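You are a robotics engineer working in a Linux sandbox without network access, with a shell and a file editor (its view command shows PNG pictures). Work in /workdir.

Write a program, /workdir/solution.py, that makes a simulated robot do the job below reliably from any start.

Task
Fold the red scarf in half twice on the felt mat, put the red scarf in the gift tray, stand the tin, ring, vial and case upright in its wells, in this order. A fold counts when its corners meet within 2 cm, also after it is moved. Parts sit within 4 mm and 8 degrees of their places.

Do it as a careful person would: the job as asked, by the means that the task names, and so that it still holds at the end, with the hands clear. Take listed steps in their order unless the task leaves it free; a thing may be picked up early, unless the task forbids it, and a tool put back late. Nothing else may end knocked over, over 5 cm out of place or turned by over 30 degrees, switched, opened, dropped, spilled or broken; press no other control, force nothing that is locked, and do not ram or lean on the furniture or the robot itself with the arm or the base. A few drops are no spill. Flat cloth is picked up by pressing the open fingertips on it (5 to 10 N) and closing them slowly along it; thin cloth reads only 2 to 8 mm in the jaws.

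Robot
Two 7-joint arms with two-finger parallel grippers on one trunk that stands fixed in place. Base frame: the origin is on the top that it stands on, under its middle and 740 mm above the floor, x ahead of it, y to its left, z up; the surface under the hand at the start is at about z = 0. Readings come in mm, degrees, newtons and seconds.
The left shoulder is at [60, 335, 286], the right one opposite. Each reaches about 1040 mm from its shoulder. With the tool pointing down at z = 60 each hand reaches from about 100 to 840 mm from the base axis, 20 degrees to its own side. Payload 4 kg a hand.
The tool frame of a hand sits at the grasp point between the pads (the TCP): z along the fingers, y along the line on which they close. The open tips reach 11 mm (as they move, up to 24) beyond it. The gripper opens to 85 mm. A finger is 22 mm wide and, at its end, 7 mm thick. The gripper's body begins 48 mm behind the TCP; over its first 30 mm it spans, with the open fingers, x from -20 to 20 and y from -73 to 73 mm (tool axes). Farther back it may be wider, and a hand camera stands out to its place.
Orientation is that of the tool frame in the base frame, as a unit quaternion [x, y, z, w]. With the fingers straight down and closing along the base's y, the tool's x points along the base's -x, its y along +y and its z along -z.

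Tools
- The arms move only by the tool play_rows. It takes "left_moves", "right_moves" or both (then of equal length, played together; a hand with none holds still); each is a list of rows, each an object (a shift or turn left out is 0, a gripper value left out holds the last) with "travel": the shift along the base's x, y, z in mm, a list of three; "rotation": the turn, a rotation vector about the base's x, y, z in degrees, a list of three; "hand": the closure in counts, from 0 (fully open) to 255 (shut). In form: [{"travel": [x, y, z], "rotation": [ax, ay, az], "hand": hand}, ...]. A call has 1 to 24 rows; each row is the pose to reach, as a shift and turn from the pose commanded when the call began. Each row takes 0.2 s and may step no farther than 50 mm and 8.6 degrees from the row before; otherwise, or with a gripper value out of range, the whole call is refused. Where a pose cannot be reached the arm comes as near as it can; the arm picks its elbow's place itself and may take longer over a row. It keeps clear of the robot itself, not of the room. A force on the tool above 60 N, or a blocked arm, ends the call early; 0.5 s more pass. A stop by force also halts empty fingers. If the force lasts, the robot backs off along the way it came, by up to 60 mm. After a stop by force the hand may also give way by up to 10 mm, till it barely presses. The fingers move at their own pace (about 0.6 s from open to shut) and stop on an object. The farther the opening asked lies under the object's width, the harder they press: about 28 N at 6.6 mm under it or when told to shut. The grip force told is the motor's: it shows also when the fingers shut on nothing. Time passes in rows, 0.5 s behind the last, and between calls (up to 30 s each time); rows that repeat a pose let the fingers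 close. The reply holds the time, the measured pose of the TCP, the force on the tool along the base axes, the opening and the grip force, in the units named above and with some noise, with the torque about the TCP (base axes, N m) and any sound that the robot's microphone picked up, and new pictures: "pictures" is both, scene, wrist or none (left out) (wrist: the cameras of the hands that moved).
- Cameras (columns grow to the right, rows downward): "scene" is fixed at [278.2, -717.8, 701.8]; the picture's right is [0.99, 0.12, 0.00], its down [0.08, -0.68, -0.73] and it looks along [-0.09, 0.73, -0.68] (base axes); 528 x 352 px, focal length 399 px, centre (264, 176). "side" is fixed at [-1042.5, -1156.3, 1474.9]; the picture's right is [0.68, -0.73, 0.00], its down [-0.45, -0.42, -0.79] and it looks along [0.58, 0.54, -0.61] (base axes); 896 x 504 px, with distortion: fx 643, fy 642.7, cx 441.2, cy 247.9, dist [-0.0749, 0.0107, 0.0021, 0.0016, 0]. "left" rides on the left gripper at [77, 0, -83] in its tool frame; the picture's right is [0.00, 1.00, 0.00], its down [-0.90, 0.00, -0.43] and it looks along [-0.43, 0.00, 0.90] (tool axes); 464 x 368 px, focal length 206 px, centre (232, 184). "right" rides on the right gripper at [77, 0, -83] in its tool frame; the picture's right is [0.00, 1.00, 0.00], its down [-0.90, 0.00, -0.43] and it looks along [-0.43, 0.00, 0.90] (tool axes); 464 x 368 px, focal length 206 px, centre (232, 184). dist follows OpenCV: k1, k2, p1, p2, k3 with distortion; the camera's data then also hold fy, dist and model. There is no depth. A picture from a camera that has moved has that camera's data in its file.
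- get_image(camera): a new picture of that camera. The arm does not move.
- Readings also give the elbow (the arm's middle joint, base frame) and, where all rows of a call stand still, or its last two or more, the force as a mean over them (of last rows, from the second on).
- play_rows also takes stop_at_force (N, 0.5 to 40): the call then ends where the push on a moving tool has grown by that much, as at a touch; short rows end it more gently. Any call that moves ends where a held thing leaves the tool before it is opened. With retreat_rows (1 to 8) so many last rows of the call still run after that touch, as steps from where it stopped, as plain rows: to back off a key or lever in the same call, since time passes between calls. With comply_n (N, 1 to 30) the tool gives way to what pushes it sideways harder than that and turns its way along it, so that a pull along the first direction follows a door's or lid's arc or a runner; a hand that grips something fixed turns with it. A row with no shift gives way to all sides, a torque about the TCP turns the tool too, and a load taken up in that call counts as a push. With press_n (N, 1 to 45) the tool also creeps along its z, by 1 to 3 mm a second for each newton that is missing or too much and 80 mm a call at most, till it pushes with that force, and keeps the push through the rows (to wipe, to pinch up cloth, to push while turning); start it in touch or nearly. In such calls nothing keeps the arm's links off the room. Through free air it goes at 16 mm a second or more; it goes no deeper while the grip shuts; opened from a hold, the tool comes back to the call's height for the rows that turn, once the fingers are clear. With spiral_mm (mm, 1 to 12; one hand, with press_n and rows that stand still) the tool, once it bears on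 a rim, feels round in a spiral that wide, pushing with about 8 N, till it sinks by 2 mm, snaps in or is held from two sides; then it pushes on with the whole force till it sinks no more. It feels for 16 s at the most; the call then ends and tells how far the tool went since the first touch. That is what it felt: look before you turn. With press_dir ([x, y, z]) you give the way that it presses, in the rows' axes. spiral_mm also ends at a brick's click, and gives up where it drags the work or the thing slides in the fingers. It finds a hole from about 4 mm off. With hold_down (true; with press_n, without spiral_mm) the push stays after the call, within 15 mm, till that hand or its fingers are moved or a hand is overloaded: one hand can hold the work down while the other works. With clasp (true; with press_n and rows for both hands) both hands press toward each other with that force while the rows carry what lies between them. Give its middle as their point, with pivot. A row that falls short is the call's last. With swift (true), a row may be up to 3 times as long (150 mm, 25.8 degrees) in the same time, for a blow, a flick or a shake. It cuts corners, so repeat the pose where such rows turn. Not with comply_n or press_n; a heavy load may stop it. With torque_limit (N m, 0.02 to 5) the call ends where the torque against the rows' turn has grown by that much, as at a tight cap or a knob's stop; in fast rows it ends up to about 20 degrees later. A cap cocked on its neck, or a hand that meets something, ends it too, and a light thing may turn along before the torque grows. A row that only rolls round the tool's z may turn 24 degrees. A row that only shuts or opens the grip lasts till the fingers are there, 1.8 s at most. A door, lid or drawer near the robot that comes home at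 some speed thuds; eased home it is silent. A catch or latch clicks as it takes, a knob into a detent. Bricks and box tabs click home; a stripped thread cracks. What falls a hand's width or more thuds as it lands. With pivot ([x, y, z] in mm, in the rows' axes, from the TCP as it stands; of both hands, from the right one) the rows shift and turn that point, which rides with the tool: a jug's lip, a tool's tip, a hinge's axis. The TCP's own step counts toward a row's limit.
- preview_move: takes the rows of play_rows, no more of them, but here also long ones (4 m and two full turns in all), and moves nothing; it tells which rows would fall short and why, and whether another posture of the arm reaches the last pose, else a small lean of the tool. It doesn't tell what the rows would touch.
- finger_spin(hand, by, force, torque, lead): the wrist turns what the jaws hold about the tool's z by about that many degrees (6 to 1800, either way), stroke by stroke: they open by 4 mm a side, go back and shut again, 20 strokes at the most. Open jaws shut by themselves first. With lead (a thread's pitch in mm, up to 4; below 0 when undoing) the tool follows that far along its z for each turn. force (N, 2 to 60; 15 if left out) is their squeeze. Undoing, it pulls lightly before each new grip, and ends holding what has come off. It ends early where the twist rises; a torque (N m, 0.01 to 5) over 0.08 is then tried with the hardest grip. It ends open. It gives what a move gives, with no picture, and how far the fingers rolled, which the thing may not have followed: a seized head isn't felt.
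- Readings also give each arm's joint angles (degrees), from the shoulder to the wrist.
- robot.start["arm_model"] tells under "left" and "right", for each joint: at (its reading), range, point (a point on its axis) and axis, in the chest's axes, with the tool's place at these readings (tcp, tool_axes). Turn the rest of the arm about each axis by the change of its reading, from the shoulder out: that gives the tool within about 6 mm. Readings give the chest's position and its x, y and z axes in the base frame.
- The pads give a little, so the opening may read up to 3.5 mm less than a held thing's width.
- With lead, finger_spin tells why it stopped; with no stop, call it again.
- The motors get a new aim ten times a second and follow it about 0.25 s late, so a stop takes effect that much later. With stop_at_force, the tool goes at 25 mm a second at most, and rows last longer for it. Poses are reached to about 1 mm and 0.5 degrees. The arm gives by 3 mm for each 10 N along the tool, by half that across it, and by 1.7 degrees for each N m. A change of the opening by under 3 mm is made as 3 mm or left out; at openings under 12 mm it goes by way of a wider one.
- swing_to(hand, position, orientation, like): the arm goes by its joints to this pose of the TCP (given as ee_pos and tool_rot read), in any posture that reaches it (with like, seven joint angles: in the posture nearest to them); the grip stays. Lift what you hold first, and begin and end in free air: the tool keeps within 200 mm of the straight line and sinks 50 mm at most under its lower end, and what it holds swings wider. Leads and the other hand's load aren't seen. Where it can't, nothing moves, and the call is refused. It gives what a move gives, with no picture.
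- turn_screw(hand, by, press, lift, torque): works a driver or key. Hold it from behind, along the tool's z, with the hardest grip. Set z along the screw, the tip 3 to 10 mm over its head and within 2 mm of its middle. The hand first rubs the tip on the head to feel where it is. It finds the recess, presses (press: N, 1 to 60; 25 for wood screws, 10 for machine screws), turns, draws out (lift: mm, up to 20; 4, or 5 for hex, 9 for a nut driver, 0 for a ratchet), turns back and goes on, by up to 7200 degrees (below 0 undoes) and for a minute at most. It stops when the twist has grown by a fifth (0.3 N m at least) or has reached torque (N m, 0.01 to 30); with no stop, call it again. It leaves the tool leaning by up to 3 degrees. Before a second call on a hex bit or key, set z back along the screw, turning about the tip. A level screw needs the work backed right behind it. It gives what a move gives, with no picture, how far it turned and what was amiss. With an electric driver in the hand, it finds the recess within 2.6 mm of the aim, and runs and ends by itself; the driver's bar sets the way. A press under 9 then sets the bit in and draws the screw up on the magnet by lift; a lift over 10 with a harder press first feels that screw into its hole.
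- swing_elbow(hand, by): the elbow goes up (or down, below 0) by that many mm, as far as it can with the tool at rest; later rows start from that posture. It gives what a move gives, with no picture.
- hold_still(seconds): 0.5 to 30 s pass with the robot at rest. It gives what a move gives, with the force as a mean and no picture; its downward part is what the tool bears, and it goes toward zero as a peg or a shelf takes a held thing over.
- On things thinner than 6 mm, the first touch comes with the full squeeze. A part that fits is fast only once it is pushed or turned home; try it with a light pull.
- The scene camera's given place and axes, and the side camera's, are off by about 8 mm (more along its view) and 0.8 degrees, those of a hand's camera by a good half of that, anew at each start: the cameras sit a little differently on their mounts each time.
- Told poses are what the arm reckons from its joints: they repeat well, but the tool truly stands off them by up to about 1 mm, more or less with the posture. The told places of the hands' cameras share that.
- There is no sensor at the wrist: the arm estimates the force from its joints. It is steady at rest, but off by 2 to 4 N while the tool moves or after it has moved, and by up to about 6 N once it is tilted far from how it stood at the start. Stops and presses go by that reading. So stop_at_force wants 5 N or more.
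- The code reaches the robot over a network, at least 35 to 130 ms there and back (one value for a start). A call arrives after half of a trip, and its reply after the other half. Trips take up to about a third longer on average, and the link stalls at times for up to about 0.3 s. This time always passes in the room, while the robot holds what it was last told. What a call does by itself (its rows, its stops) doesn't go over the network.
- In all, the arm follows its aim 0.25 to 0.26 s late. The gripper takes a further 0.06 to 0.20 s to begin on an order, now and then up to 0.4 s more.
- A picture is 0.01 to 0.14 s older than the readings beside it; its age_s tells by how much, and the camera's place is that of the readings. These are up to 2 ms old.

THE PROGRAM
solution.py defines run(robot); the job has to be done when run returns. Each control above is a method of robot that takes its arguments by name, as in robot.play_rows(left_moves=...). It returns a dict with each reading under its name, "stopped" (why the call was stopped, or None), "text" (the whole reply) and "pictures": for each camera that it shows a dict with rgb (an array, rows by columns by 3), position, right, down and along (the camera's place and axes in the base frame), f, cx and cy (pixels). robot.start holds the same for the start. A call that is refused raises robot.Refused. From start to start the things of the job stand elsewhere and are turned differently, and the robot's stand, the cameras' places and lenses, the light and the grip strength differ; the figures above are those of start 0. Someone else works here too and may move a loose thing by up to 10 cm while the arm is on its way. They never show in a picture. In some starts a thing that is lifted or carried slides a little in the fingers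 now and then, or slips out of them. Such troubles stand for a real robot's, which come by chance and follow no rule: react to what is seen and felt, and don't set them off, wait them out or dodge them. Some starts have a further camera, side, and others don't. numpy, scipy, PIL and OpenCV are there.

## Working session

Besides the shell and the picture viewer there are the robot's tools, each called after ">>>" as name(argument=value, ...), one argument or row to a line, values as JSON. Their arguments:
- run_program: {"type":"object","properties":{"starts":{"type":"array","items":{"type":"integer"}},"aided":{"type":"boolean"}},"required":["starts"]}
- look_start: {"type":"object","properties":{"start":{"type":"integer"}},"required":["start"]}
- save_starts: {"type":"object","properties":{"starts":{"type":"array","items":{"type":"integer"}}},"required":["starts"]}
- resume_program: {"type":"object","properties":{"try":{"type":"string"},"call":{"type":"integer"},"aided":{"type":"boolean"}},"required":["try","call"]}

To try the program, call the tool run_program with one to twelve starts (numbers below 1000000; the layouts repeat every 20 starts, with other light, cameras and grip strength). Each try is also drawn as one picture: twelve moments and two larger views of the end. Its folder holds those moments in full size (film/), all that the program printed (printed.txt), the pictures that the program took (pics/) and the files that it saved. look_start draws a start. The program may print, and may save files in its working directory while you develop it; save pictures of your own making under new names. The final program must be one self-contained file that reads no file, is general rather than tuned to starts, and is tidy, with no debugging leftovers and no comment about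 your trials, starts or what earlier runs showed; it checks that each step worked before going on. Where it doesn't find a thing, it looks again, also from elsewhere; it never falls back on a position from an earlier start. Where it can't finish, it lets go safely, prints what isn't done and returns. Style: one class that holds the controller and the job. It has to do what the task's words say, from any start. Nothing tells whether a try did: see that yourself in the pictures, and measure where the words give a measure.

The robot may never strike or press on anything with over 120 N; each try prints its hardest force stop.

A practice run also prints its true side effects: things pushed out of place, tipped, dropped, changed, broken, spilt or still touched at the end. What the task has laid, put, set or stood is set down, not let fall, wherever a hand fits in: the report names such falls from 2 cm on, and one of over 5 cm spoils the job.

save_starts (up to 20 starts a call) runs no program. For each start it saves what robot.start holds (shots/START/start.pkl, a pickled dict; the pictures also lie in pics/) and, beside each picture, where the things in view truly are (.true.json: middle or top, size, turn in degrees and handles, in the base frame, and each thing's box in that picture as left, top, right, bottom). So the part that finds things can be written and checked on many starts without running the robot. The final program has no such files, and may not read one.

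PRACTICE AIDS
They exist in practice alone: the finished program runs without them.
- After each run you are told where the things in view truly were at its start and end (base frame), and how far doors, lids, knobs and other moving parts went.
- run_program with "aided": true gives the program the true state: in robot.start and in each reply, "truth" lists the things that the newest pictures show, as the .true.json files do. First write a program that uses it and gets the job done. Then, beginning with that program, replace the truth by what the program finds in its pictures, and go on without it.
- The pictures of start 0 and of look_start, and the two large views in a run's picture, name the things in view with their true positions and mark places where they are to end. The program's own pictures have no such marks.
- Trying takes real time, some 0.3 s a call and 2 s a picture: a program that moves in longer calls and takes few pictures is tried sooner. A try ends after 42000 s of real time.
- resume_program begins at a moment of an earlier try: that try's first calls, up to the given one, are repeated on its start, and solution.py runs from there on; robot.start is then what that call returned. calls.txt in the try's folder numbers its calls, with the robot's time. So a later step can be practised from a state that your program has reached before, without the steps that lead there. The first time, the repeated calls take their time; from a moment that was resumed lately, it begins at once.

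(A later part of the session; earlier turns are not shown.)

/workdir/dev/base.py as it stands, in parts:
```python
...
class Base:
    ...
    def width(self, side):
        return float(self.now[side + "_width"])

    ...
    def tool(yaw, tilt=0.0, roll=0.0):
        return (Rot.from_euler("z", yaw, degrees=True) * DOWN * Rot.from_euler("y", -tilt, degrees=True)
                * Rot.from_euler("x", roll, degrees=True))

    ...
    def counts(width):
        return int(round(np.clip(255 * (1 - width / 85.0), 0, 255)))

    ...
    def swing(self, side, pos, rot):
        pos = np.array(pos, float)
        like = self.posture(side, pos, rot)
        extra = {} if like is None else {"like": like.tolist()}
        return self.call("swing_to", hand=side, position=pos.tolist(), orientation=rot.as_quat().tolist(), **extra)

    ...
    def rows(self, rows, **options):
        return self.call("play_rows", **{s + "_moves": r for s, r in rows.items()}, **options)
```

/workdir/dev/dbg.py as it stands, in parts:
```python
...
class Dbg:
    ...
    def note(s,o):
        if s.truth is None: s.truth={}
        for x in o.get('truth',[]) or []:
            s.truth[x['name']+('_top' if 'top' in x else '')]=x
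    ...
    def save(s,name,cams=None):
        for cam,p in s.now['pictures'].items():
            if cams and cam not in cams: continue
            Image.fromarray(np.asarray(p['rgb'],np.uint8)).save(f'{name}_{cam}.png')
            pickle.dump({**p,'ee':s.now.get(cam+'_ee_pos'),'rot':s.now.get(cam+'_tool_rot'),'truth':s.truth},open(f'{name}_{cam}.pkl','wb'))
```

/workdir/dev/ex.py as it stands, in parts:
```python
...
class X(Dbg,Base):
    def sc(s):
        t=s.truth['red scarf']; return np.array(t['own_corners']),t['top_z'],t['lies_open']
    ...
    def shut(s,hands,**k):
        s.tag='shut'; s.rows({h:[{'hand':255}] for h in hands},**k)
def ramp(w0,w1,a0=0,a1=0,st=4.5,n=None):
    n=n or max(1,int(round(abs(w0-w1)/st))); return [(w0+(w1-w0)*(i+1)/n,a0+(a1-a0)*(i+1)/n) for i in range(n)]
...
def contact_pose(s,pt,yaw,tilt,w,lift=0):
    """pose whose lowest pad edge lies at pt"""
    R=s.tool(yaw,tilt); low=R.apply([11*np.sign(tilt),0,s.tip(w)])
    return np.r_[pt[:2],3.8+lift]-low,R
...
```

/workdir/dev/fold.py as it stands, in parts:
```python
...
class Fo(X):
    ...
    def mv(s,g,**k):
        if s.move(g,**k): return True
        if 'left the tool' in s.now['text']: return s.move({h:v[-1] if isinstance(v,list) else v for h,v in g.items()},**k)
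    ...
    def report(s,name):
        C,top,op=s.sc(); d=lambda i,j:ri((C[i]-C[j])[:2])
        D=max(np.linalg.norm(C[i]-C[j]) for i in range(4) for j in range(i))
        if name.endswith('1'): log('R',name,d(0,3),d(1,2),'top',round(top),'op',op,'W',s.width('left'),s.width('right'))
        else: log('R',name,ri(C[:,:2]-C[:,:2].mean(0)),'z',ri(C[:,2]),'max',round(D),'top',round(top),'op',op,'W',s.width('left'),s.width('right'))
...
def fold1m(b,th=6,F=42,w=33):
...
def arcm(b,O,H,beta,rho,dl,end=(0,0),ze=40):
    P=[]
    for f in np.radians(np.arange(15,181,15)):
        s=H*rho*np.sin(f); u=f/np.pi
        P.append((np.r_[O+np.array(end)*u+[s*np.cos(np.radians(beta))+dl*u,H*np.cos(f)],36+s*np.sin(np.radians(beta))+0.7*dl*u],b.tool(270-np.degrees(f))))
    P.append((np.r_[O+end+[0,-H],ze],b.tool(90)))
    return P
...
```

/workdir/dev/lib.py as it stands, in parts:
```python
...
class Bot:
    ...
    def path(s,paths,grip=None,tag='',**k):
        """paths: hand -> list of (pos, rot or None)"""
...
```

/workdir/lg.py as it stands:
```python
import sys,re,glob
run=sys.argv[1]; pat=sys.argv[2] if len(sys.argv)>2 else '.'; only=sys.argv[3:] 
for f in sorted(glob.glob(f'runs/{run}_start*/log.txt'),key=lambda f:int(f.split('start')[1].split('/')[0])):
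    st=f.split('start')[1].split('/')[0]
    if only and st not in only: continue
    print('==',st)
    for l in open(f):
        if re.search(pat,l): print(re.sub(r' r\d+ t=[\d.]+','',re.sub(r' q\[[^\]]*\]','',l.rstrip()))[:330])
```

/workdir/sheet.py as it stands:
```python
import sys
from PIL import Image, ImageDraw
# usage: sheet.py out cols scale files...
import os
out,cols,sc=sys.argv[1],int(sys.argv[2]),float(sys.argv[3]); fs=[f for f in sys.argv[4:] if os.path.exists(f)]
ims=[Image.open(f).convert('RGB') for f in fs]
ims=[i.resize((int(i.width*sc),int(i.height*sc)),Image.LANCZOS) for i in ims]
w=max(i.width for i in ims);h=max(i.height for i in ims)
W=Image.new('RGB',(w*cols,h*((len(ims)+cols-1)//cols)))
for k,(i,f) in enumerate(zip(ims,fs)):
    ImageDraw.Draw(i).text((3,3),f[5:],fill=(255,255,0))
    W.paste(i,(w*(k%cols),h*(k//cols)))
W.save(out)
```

View /workdir/start0/pics/000_scene.png

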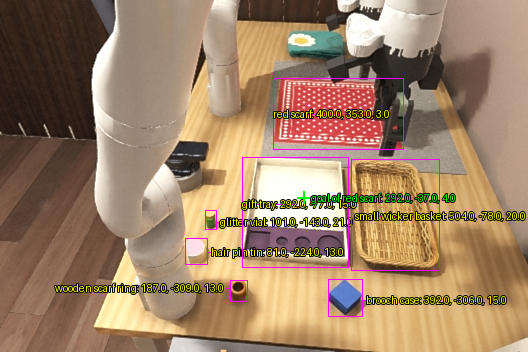

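View /workdir/start0/pics/000_side.png

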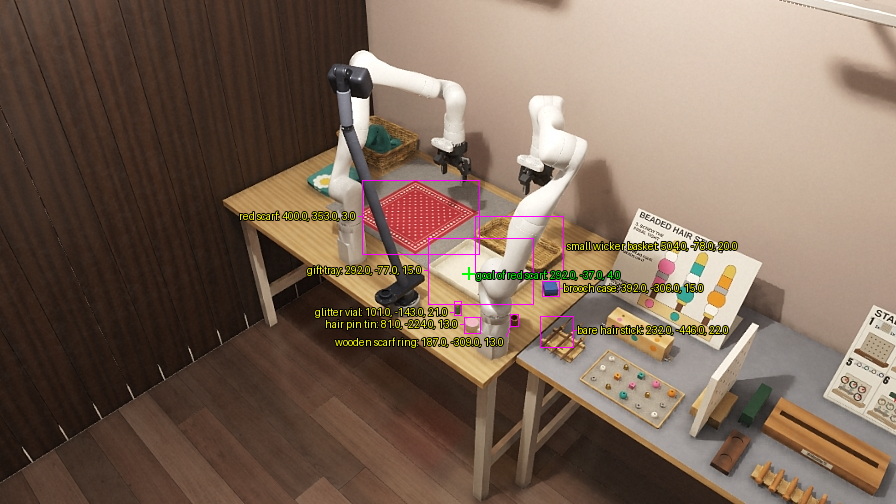

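```bash
cd /workdir; python lg.py 023 '^(R|P)' | head -120; python sheet.py pics/a.png 3 1 runs/023_start{0,20,40,60,80,100}/flip_left.png; cat start0/pics/000_scene.true.json 2>/dev/null | head -c 2500; ls start0/pics shots/0/pics
```

```text
== 0
P f1 w 33 F 42 {'left': [(2.0, 18)], 'right': [(1.6, 18)]}
R lay1 [-9,7] [-7,6] top 25 op 0.47 W 2.0 1.6
PAR 25 0.9 50
R flip [[4,0],[-4,4],[-2,-6],[2,4]] z [4,3,4,4] max 11 top 24 op 0.26 W 26.0 25.6
R pushed [[4,1],[0,0],[-6,-4],[3,3]] z [3,3,3,3] max 11 top 24 op 0.25 W 30.0 25.6
R funnel [[5,0],[-2,2],[-6,-4],[3,2]] z [4,3,4,4] max 12 top 24 op 0.26 W 30.0 25.6
R fun [[5,0],[-2,2],[-6,-4],[3,2]] z [4,3,4,4] max 12 top 24 op 0.26 W 30.0 25.6
PAR n [0. 1.] 143.5
R lift3 [[16,-14],[-9,12],[-9,1],[2,0]] z [92,63,67,78] max 46 top 239 op 0.07 W 2.4 25.6
R tray [[12,-14],[-8,6],[-8,2],[4,6]] z [18,4,5,4] max 31 top 52 op 0.17 W 20.4 25.6
== 20
P f1 w 33 F 42 {'left': [(1.6, 18)], 'right': [(1.6, 18)]}
R lay1 [-5,6] [-4,5] top 26 op 0.46 W 1.6 1.6
PAR 35 0.92 40
R flip [[3,-2],[2,5],[3,-1],[-7,-3]] z [4,3,4,4] max 12 top 28 op 0.25 W 25.6 25.6
R pushed [[2,-2],[2,4],[4,0],[-8,-4]] z [4,3,3,3] max 14 top 29 op 0.24 W 30.0 25.6
R funnel [[4,-2],[1,6],[2,0],[-7,-4]] z [14,3,6,10] max 15 top 28 op 0.24 W 29.6 25.6
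R fun [[4,-2],[1,6],[2,0],[-7,-4]] z [14,3,6,10] max 15 top 28 op 0.24 W 29.6 25.6
PAR n [-0.70710678  0.70710678] 201.24473272817235
R lift3 [[12,-3],[-8,16],[0,2],[-2,-15]] z [77,76,74,79] max 32 top 291 op 0.08 W 2.0 25.6
R tray [[28,-27],[-15,35],[-9,-6],[-3,-3]] z [12,17,32,29] max 76 top 65 op 0.17 W 18.8 25.6
== 40
P f1 w 33 F 42 {'left': [(2.0, 19)], 'right': [(2.0, 19)]}
R lay1 [-8,4] [-11,3] top 24 op 0.48 W 2.0 1.6
PAR 45 0.92 60
R flip [[3,-2],[-5,4],[1,-2],[1,-1]] z [5,3,4,4] max 10 top 24 op 0.25 W 26.0 25.6
R pushed [[2,1],[-2,0],[0,-1],[0,1]] z [3,3,3,3] max 5 top 25 op 0.24 W 30.0 25.6
R funnel [[4,-1],[-5,3],[-1,0],[1,-1]] z [5,3,4,4] max 10 top 25 op 0.24 W 30.0 25.6
R fun [[4,-1],[-5,3],[-1,0],[1,-1]] z [5,3,4,4] max 10 top 25 op 0.24 W 30.0 25.6
PAR n [0. 1.] 138.75
R lift3 [[10,-14],[-13,16],[1,0],[2,0]] z [86,63,72,75] max 44 top 237 op 0.08 W 2.0 25.6
R tray [[14,-14],[-11,12],[-9,-2],[6,2]] z [16,4,4,7] max 38 top 73 op 0.17 W 20.0 25.6
== 60
P f1 w 33 F 42 {'left': [(0.0, 25), (2.1, 21)], 'right': [(2.1, 25)]}
R lay1 [-8,9] [-4,10] top 26 op 0.47 W 2.1 2.1
PAR 25 0.9 50
R flip [[-10,-12],[12,20],[10,2],[-12,-10]] z [4,3,3,3] max 38 top 25 op 0.25 W 26.0 26.0
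R pushed [[-12,-11],[18,17],[6,6],[-12,-11]] z [4,3,3,3] max 41 top 25 op 0.25 W 22.1 26.0
R funnel [[-8,-15],[11,22],[6,5],[-10,-13]] z [3,3,3,3] max 42 top 25 op 0.25 W 22.1 26.0
R fun [[-8,-15],[11,22],[6,5],[-10,-13]] z [3,3,3,3] max 42 top 25 op 0.25 W 22.1 26.0
PAR n [-0.70710678  0.70710678] 184.83281288208724
R lift3 [[-5,-32],[6,39],[6,18],[-7,-26]] z [81,77,72,81] max 72 top 275 op 0.09 W 2.9 26.0
R tray [[-5,-45],[-1,55],[15,10],[-8,-21]] z [4,4,22,4] max 100 top 67 op 0.21 W 19.2 26.0
== 80
P f1 w 33 F 42 {'left': [(2.0, 24)], 'right': [(1.5, 24)]}
R lay1 [-2,4] [-6,5] top 25 op 0.48 W 2.0 1.5
PAR 35 0.92 40
R flip [[8,2],[-5,2],[-2,-4],[-1,0]] z [4,3,4,4] max 13 top 22 op 0.26 W 26.0 25.6
R pushed [[4,5],[-2,-1],[-2,-2],[0,-1]] z [3,3,4,3] max 9 top 23 op 0.25 W 22.0 25.6
R funnel [[8,1],[-4,2],[-4,-1],[0,-2]] z [3,3,4,4] max 12 top 22 op 0.26 W 22.0 25.6
R fun [[8,1],[-4,2],[-4,-1],[0,-2]] z [3,3,4,4] max 12 top 22 op 0.26 W 22.0 25.6
PAR n [0. 1.] 143.5
R lift3 [[14,10],[-11,8],[-1,-8],[-1,-10]] z [72,54,57,58] max 31 top 238 op 0.08 W 2.0 25.6
R tray [[15,-4],[-17,24],[-6,-10],[7,-10]] z [4,4,4,4] max 42 top 40 op 0.23 W 20.0 25.6
== 100
P f1 w 33 F 42 {'left': [(1.6, 25)], 'right': [(1.6, 25)]}
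R lay1 [-9,8] [-6,8] top 26 op 0.47 W 1.6 1.6
PAR 45 0.92 60
R flip [[8,2],[-4,5],[-5,-7],[1,-1]] z [4,3,4,4] max 16 top 28 op 0.25 W 25.6 25.6
R pushed [[4,6],[3,-1],[-9,-1],[3,-3]] z [3,3,3,4] max 15 top 27 op 0.25 W 21.8 25.6
R funnel [[8,1],[-1,3],[-9,-2],[3,-3]] z [4,3,3,6] max 17 top 27 op 0.25 W 21.8 25.6
R fun [[8,1],[-1,3],[-9,-2],[3,-3]] z [4,3,3,6] max 17 top 27 op 0.25 W 21.8 25.6
PAR n [-0.70710678  0.70710678] 192.41549650140453
R lift3 [[15,-8],[-14,12],[-7,-2],[6,-2]] z [83,71,75,82] max 37 top 280 op 0.08 W 1.9 25.6
R tray [[32,-28],[-40,40],[-4,0],[12,-13]] z [23,36,32,40] max 99 top 77 op 0.17 W 18.9 25.6
== 120
P f1 w 33 F 42 {'left': [(1.5, 22)], 'right': [(1.5, 22)]}
R lay1 [-10,8] [-2,8] top 24 op 0.48 W 1.5 1.5
PAR 25 0.9 50
R flip [[1,-3],[1,6],[1,-3],[-2,-1]] z [5,3,4,4] max 9 top 32 op 0.25 W 25.5 25.5
R pushed [[1,-2],[0,6],[1,-2],[-2,0]] z [4,3,4,5] max 8 top 31 op 0.24 W 39.9 25.5
R funnel [[2,-2],[0,6],[0,-2],[-2,-2]] z [4,3,3,4] max 9 top 32 op 0.25 W 39.6 25.5
R fun [[2,-2],[0,6],[0,-2],[-2,-2]] z [4,3,3,4] max 9 top 32 op 0.25 W 39.6 25.5
PAR n [0. 1.] 142.0
R lift3 [[22,-19],[-16,32],[-10,6],[4,-20]] z [84,65,63,73] max 66 top 242 op 0.08 W 2.1 25.5
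R tray [[16,-18],[-30,42],[10,-4],[4,-20]] z [17,8,19,17] max 76 top 41 op 0.21 W 20.1 25.5
== 140
P f1 w 33 F 42 {'left': [(2.1, 19)], 'right': [(2.1, 19)]}
R lay1 [1,10] [12,10] top 24 op 0.48 W 2.1 1.5
PAR 35 0.92 40
R flip [[10,1],[6,8],[-8,-7],[-8,-1]] z [3,3,3,4] max 21 top 33 op 0.25 W 26.1 25.5
R pushed [[11,6],[7,11],[-13,-11],[-6,-6]] z [3,3,3,4] max 30 top 32 op 0.24 W 40.5 25.5
R funnel [[13,0],[6,14],[-13,-8],[-6,-4]] z [3,3,3,4] max 29 top 32 op 0.25 W 39.9 25.5
R fun [[13,0],[6,14],[-13,-8],[-6,-4]] z [3,3,3,4] max 29 top 32 op 0.25 W 39.9 25.5
PAR n [-0.70710678  0.70710678] 193.9157688667716
R lift3 [[16,4],[0,14],[-18,-9],[2,-9]] z [76,78,72,81] max 36 top 284 op 0.07 W 2.4 25.5
R tray [[28,-21],[-13,33],[-11,-8],[-5,-3]] z [8,23,32,29] max 69 top 62 op 0.16 W 19.5 25.5
== 160
P f1 w 33 F 42 {'left': [(2.0, 22)], 'right': [(1.7, 22)]}
R lay1 [-8,9] [4,10] top 24 op 0.48 W 2.0 1.7
PAR 45 0.92 60
R flip [[6,-2],[3,6],[-3,-5],[-5,1]] z [5,3,4,4] max 13 top 26 op 0.24 W 26.1 25.7
R pushed [[6,1],[4,7],[-8,-7],[-3,-2]] z [3,3,3,4] max 18 top 27 op 0.24 W 39.9 25.7
R funnel [[8,-1],[2,9],[-6,-6],[-4,-1]] z [3,3,4,4] max 18 top 27 op 0.24 W 39.9 25.7
R fun [[8,-1],[2,9],[-6,-6],[-4,-1]] z [3,3,4,4] max 18 top 27 op 0.24 W 39.9 25.7
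PAR n [0. 1.] 138.75
R lift3 [[20,-12],[-19,30],[-2,1],[2,-19]] z [75,61,58,64] max 59 top 234 op 0.09 W 2.0 25.7
R tray [[16,-21],[-20,42],[2,-3],[3,-17]] z [23,4,4,18] max 75 top 38 op 0.23 W 20.1 25.7
== 180
P f1 w 33 F 42 {'left': [(1.1, 17)], 'right': [(0.7, 17), (2.2, 23)]}
R lay1 [1,4] [-23,22] top 24 op 0.46 W 1.1 2.2
P fO w 40 F 12 {'left': [(8.3, 25)]}
R hangO [[22,176],[-30,-160],[-12,-185],[20,170]] z [3,3,17,4] max 363 top 22 op 0.46 W 0.0 25.9
R layO [[22,176],[-30,-160],[-12,-185],[20,170]] z [3,3,17,4] max 363 top 22 op 0.46 W 25.9 25.9
== 200
P f1 w 33 F 42 {'left': [(2.0, 19)], 'right': [(2.0, 19)]}
R lay1 [-6,6] [-3,7] top 24 op 0.46 W 2.0 2.0
P fO w 40 F 12 {'left': [(1.7, 25)]}
R hangO [[-34,7],[-30,-3],[48,-17],[16,14]] z [49,55,63,62] max 87 top 289 op 0.11 W 1.7 26.0
R layO [[-30,16],[-32,-1],[40,-20],[22,4]] z [3,3,11,14] max 78 top 37 op 0.27 W 25.5 26.0
== 220
P f1 w 33 F 42 {'left': [(1.6, 22)], 'right': [(1.6, 22)]}
R lay1 [-9,8] [-4,8] top 24 op 0.48 W 1.6 1.6
P fO w 40 F 12 {'left': [(1.6, 21)]}
R hangO [[-41,-9],[1,1],[44,-9],[-5,18]] z [62,61,54,64] max 85 top 287 op 0.1 W 1.6 25.6
R layO [[-49,-6],[-6,-3],[43,11],[13,-3]] z [11,15,5,19] max 94 top 43 op 0.22 W 25.6 25.6
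shots/0/pics:
000_left.json
000_left.png
000_left.true.json
000_right.json
000_right.png
000_right.true.json
000_scene.json
000_scene.png
000_scene.true.json
000_side.json
000_side.png
000_side.true.json

start0/pics:
000_left.json
000_left.png
000_right.json
000_right.png
000_scene.json
000_scene.png
000_side.json
000_side.png
```

View /workdir/pics/a.png

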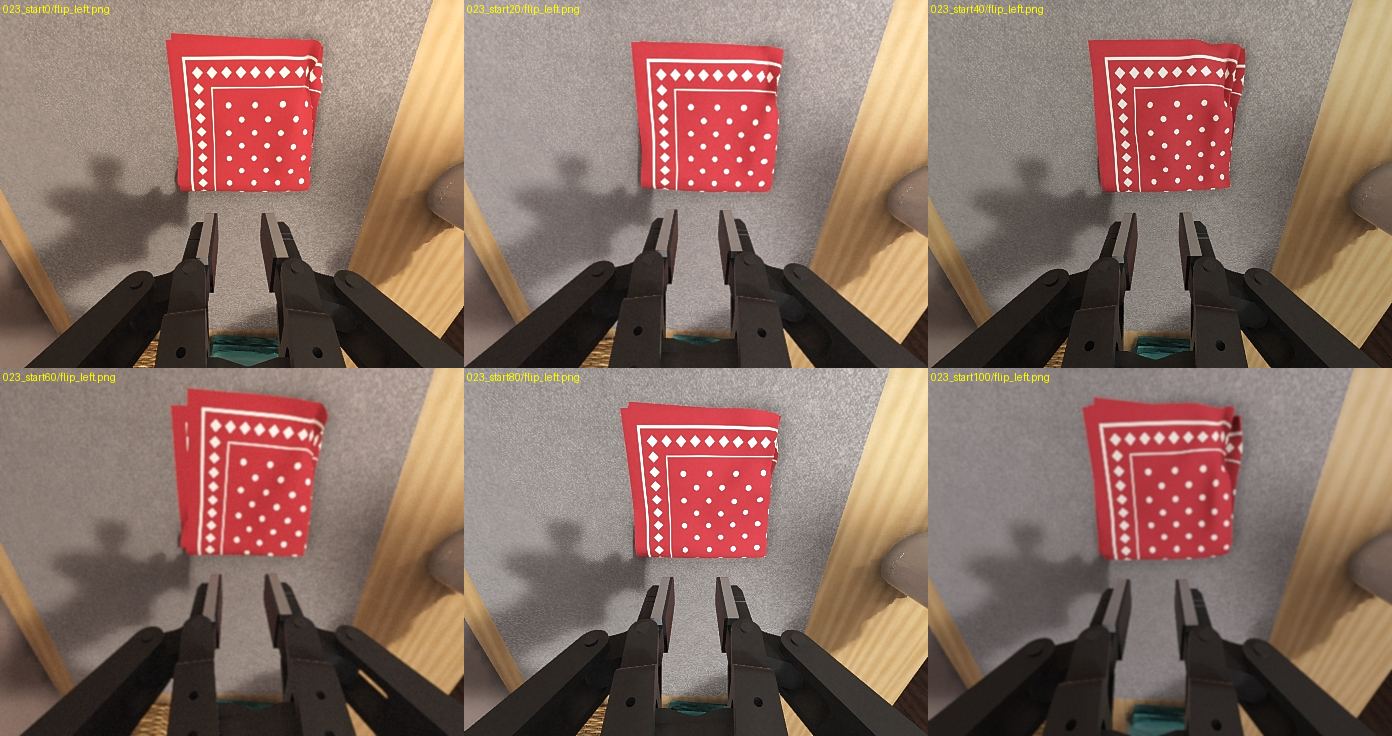

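```bash
cd /workdir
cat >> dev/fold.py <<'E'
def fold2(b,O,H,beta=28,rho=0.9,dl=50,end=(0,0)):
    L='left'
    b.tag='open'; b.rows({'right':[{'hand':b.counts(26)}]})
    b.tag='away'; b.mv({'right':[np.r_[O+[-5,-H],110],np.r_[O+[90,-H-330],200]]})
    b.tag='flip'; b.mv({L:arcm(b,O,H,beta,rho,dl,end)},step=25)
    b.tag='open'; b.rows({L:[{'hand':b.counts(26)}]})
    b.tag='up'; b.mv({L:[b.pos(L)+[0,0,70],np.r_[O+[80,-60],190],np.r_[O+[120,230],250]]}); b.report('flip')
def straddle(b,h,T,u,d,F,yaw,adv=0,st=4.0,w=85):
    p=T+u*d
    b.tag='down'; b.mv({h:[b.contact_pose(p,yaw,0,w,60),b.contact_pose(p,yaw,0,w,1)]},grip=w)
    b.rows({h:[{}]*4},press_n=F,press_dir=[0,0,-1]); b.report('landed')
    for end in (45,12,12):
        x=b.width(h)
        if x<end+4: continue
        b.tag='slide'; b.rows({h:[{'hand':b.counts(v),'travel':list(u*adv*(x-v)/w)+[b.tip(v)-b.tip(x)]} for v,_ in ramp(x,end,st=st)]},press_n=F,press_dir=[0,0,-1],pictures='wrist'); b.save(f'cl{end}'); b.report('closing')
    b.shut([h]); b.report('shut')
E
cat > solution.py <<'E'
import sys; sys.path.insert(0,'/workdir/dev')
from fold import *
def run(robot):
    b=Fo(robot); b.note(robot.start); k=START//20%12; R='right'
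    r=fold1m(b)
    if r is None: return
    c,O,H=r; bay=c+[-108,-390]
    fold2(b,O,H)
    d,F,adv,st=((26,10,0,4),(18,10,0,4),(26,20,0,4),(33,10,0,4),(22,7,0,8),(24,10,12,4))[k%6]; log('PAR',d,F,adv,st)
    C=b.sc()[0][:,:2]; u=np.array([-1,1])/2**.5; v=np.array([1,1])/2**.5
    T=C.mean(0); T=T+u*((C@u).min()-T@u)*0.5
    yaw=135
    b.swing(R,np.r_[T+u*d,150],b.tool(yaw))
    straddle(b,R,T,u,d,F,yaw,adv,st)
    p=b.pos(R)[:2]; L=240-d-adv
    b.tag='lift3'; b.mv({R:[np.r_[p+u*10,70]]},step=20); b.report('lift0')
    q=bay+u*120
    b.mv({R:[np.r_[p+u*120,200],np.r_[p+u*160,L+80],np.r_[q,L+80]]},step=30); b.rows({R:[{}]*5},pictures='scene'); b.save('hang'); b.report('lift3')
    e=bay-u*(118-d-adv); D=np.linalg.norm(q-e)
    b.tag='lay3'; b.mv({R:[np.r_[q-u*x,z] for x,z in ((0,L+35),(20,L+5),(D-35,62),(D,36))]},step=20); b.report('laid')
    b.tag='open'; b.rows({R:[{'hand':b.counts(w)} for w in (15,25,35)]})
    b.tag='up'; b.mv({R:[b.pos(R)+[0,0,70],np.r_[bay+[0,0],200]]},pictures='wrist'); b.save('tray'); b.report('tray')
E
```

```text
(no output)
```

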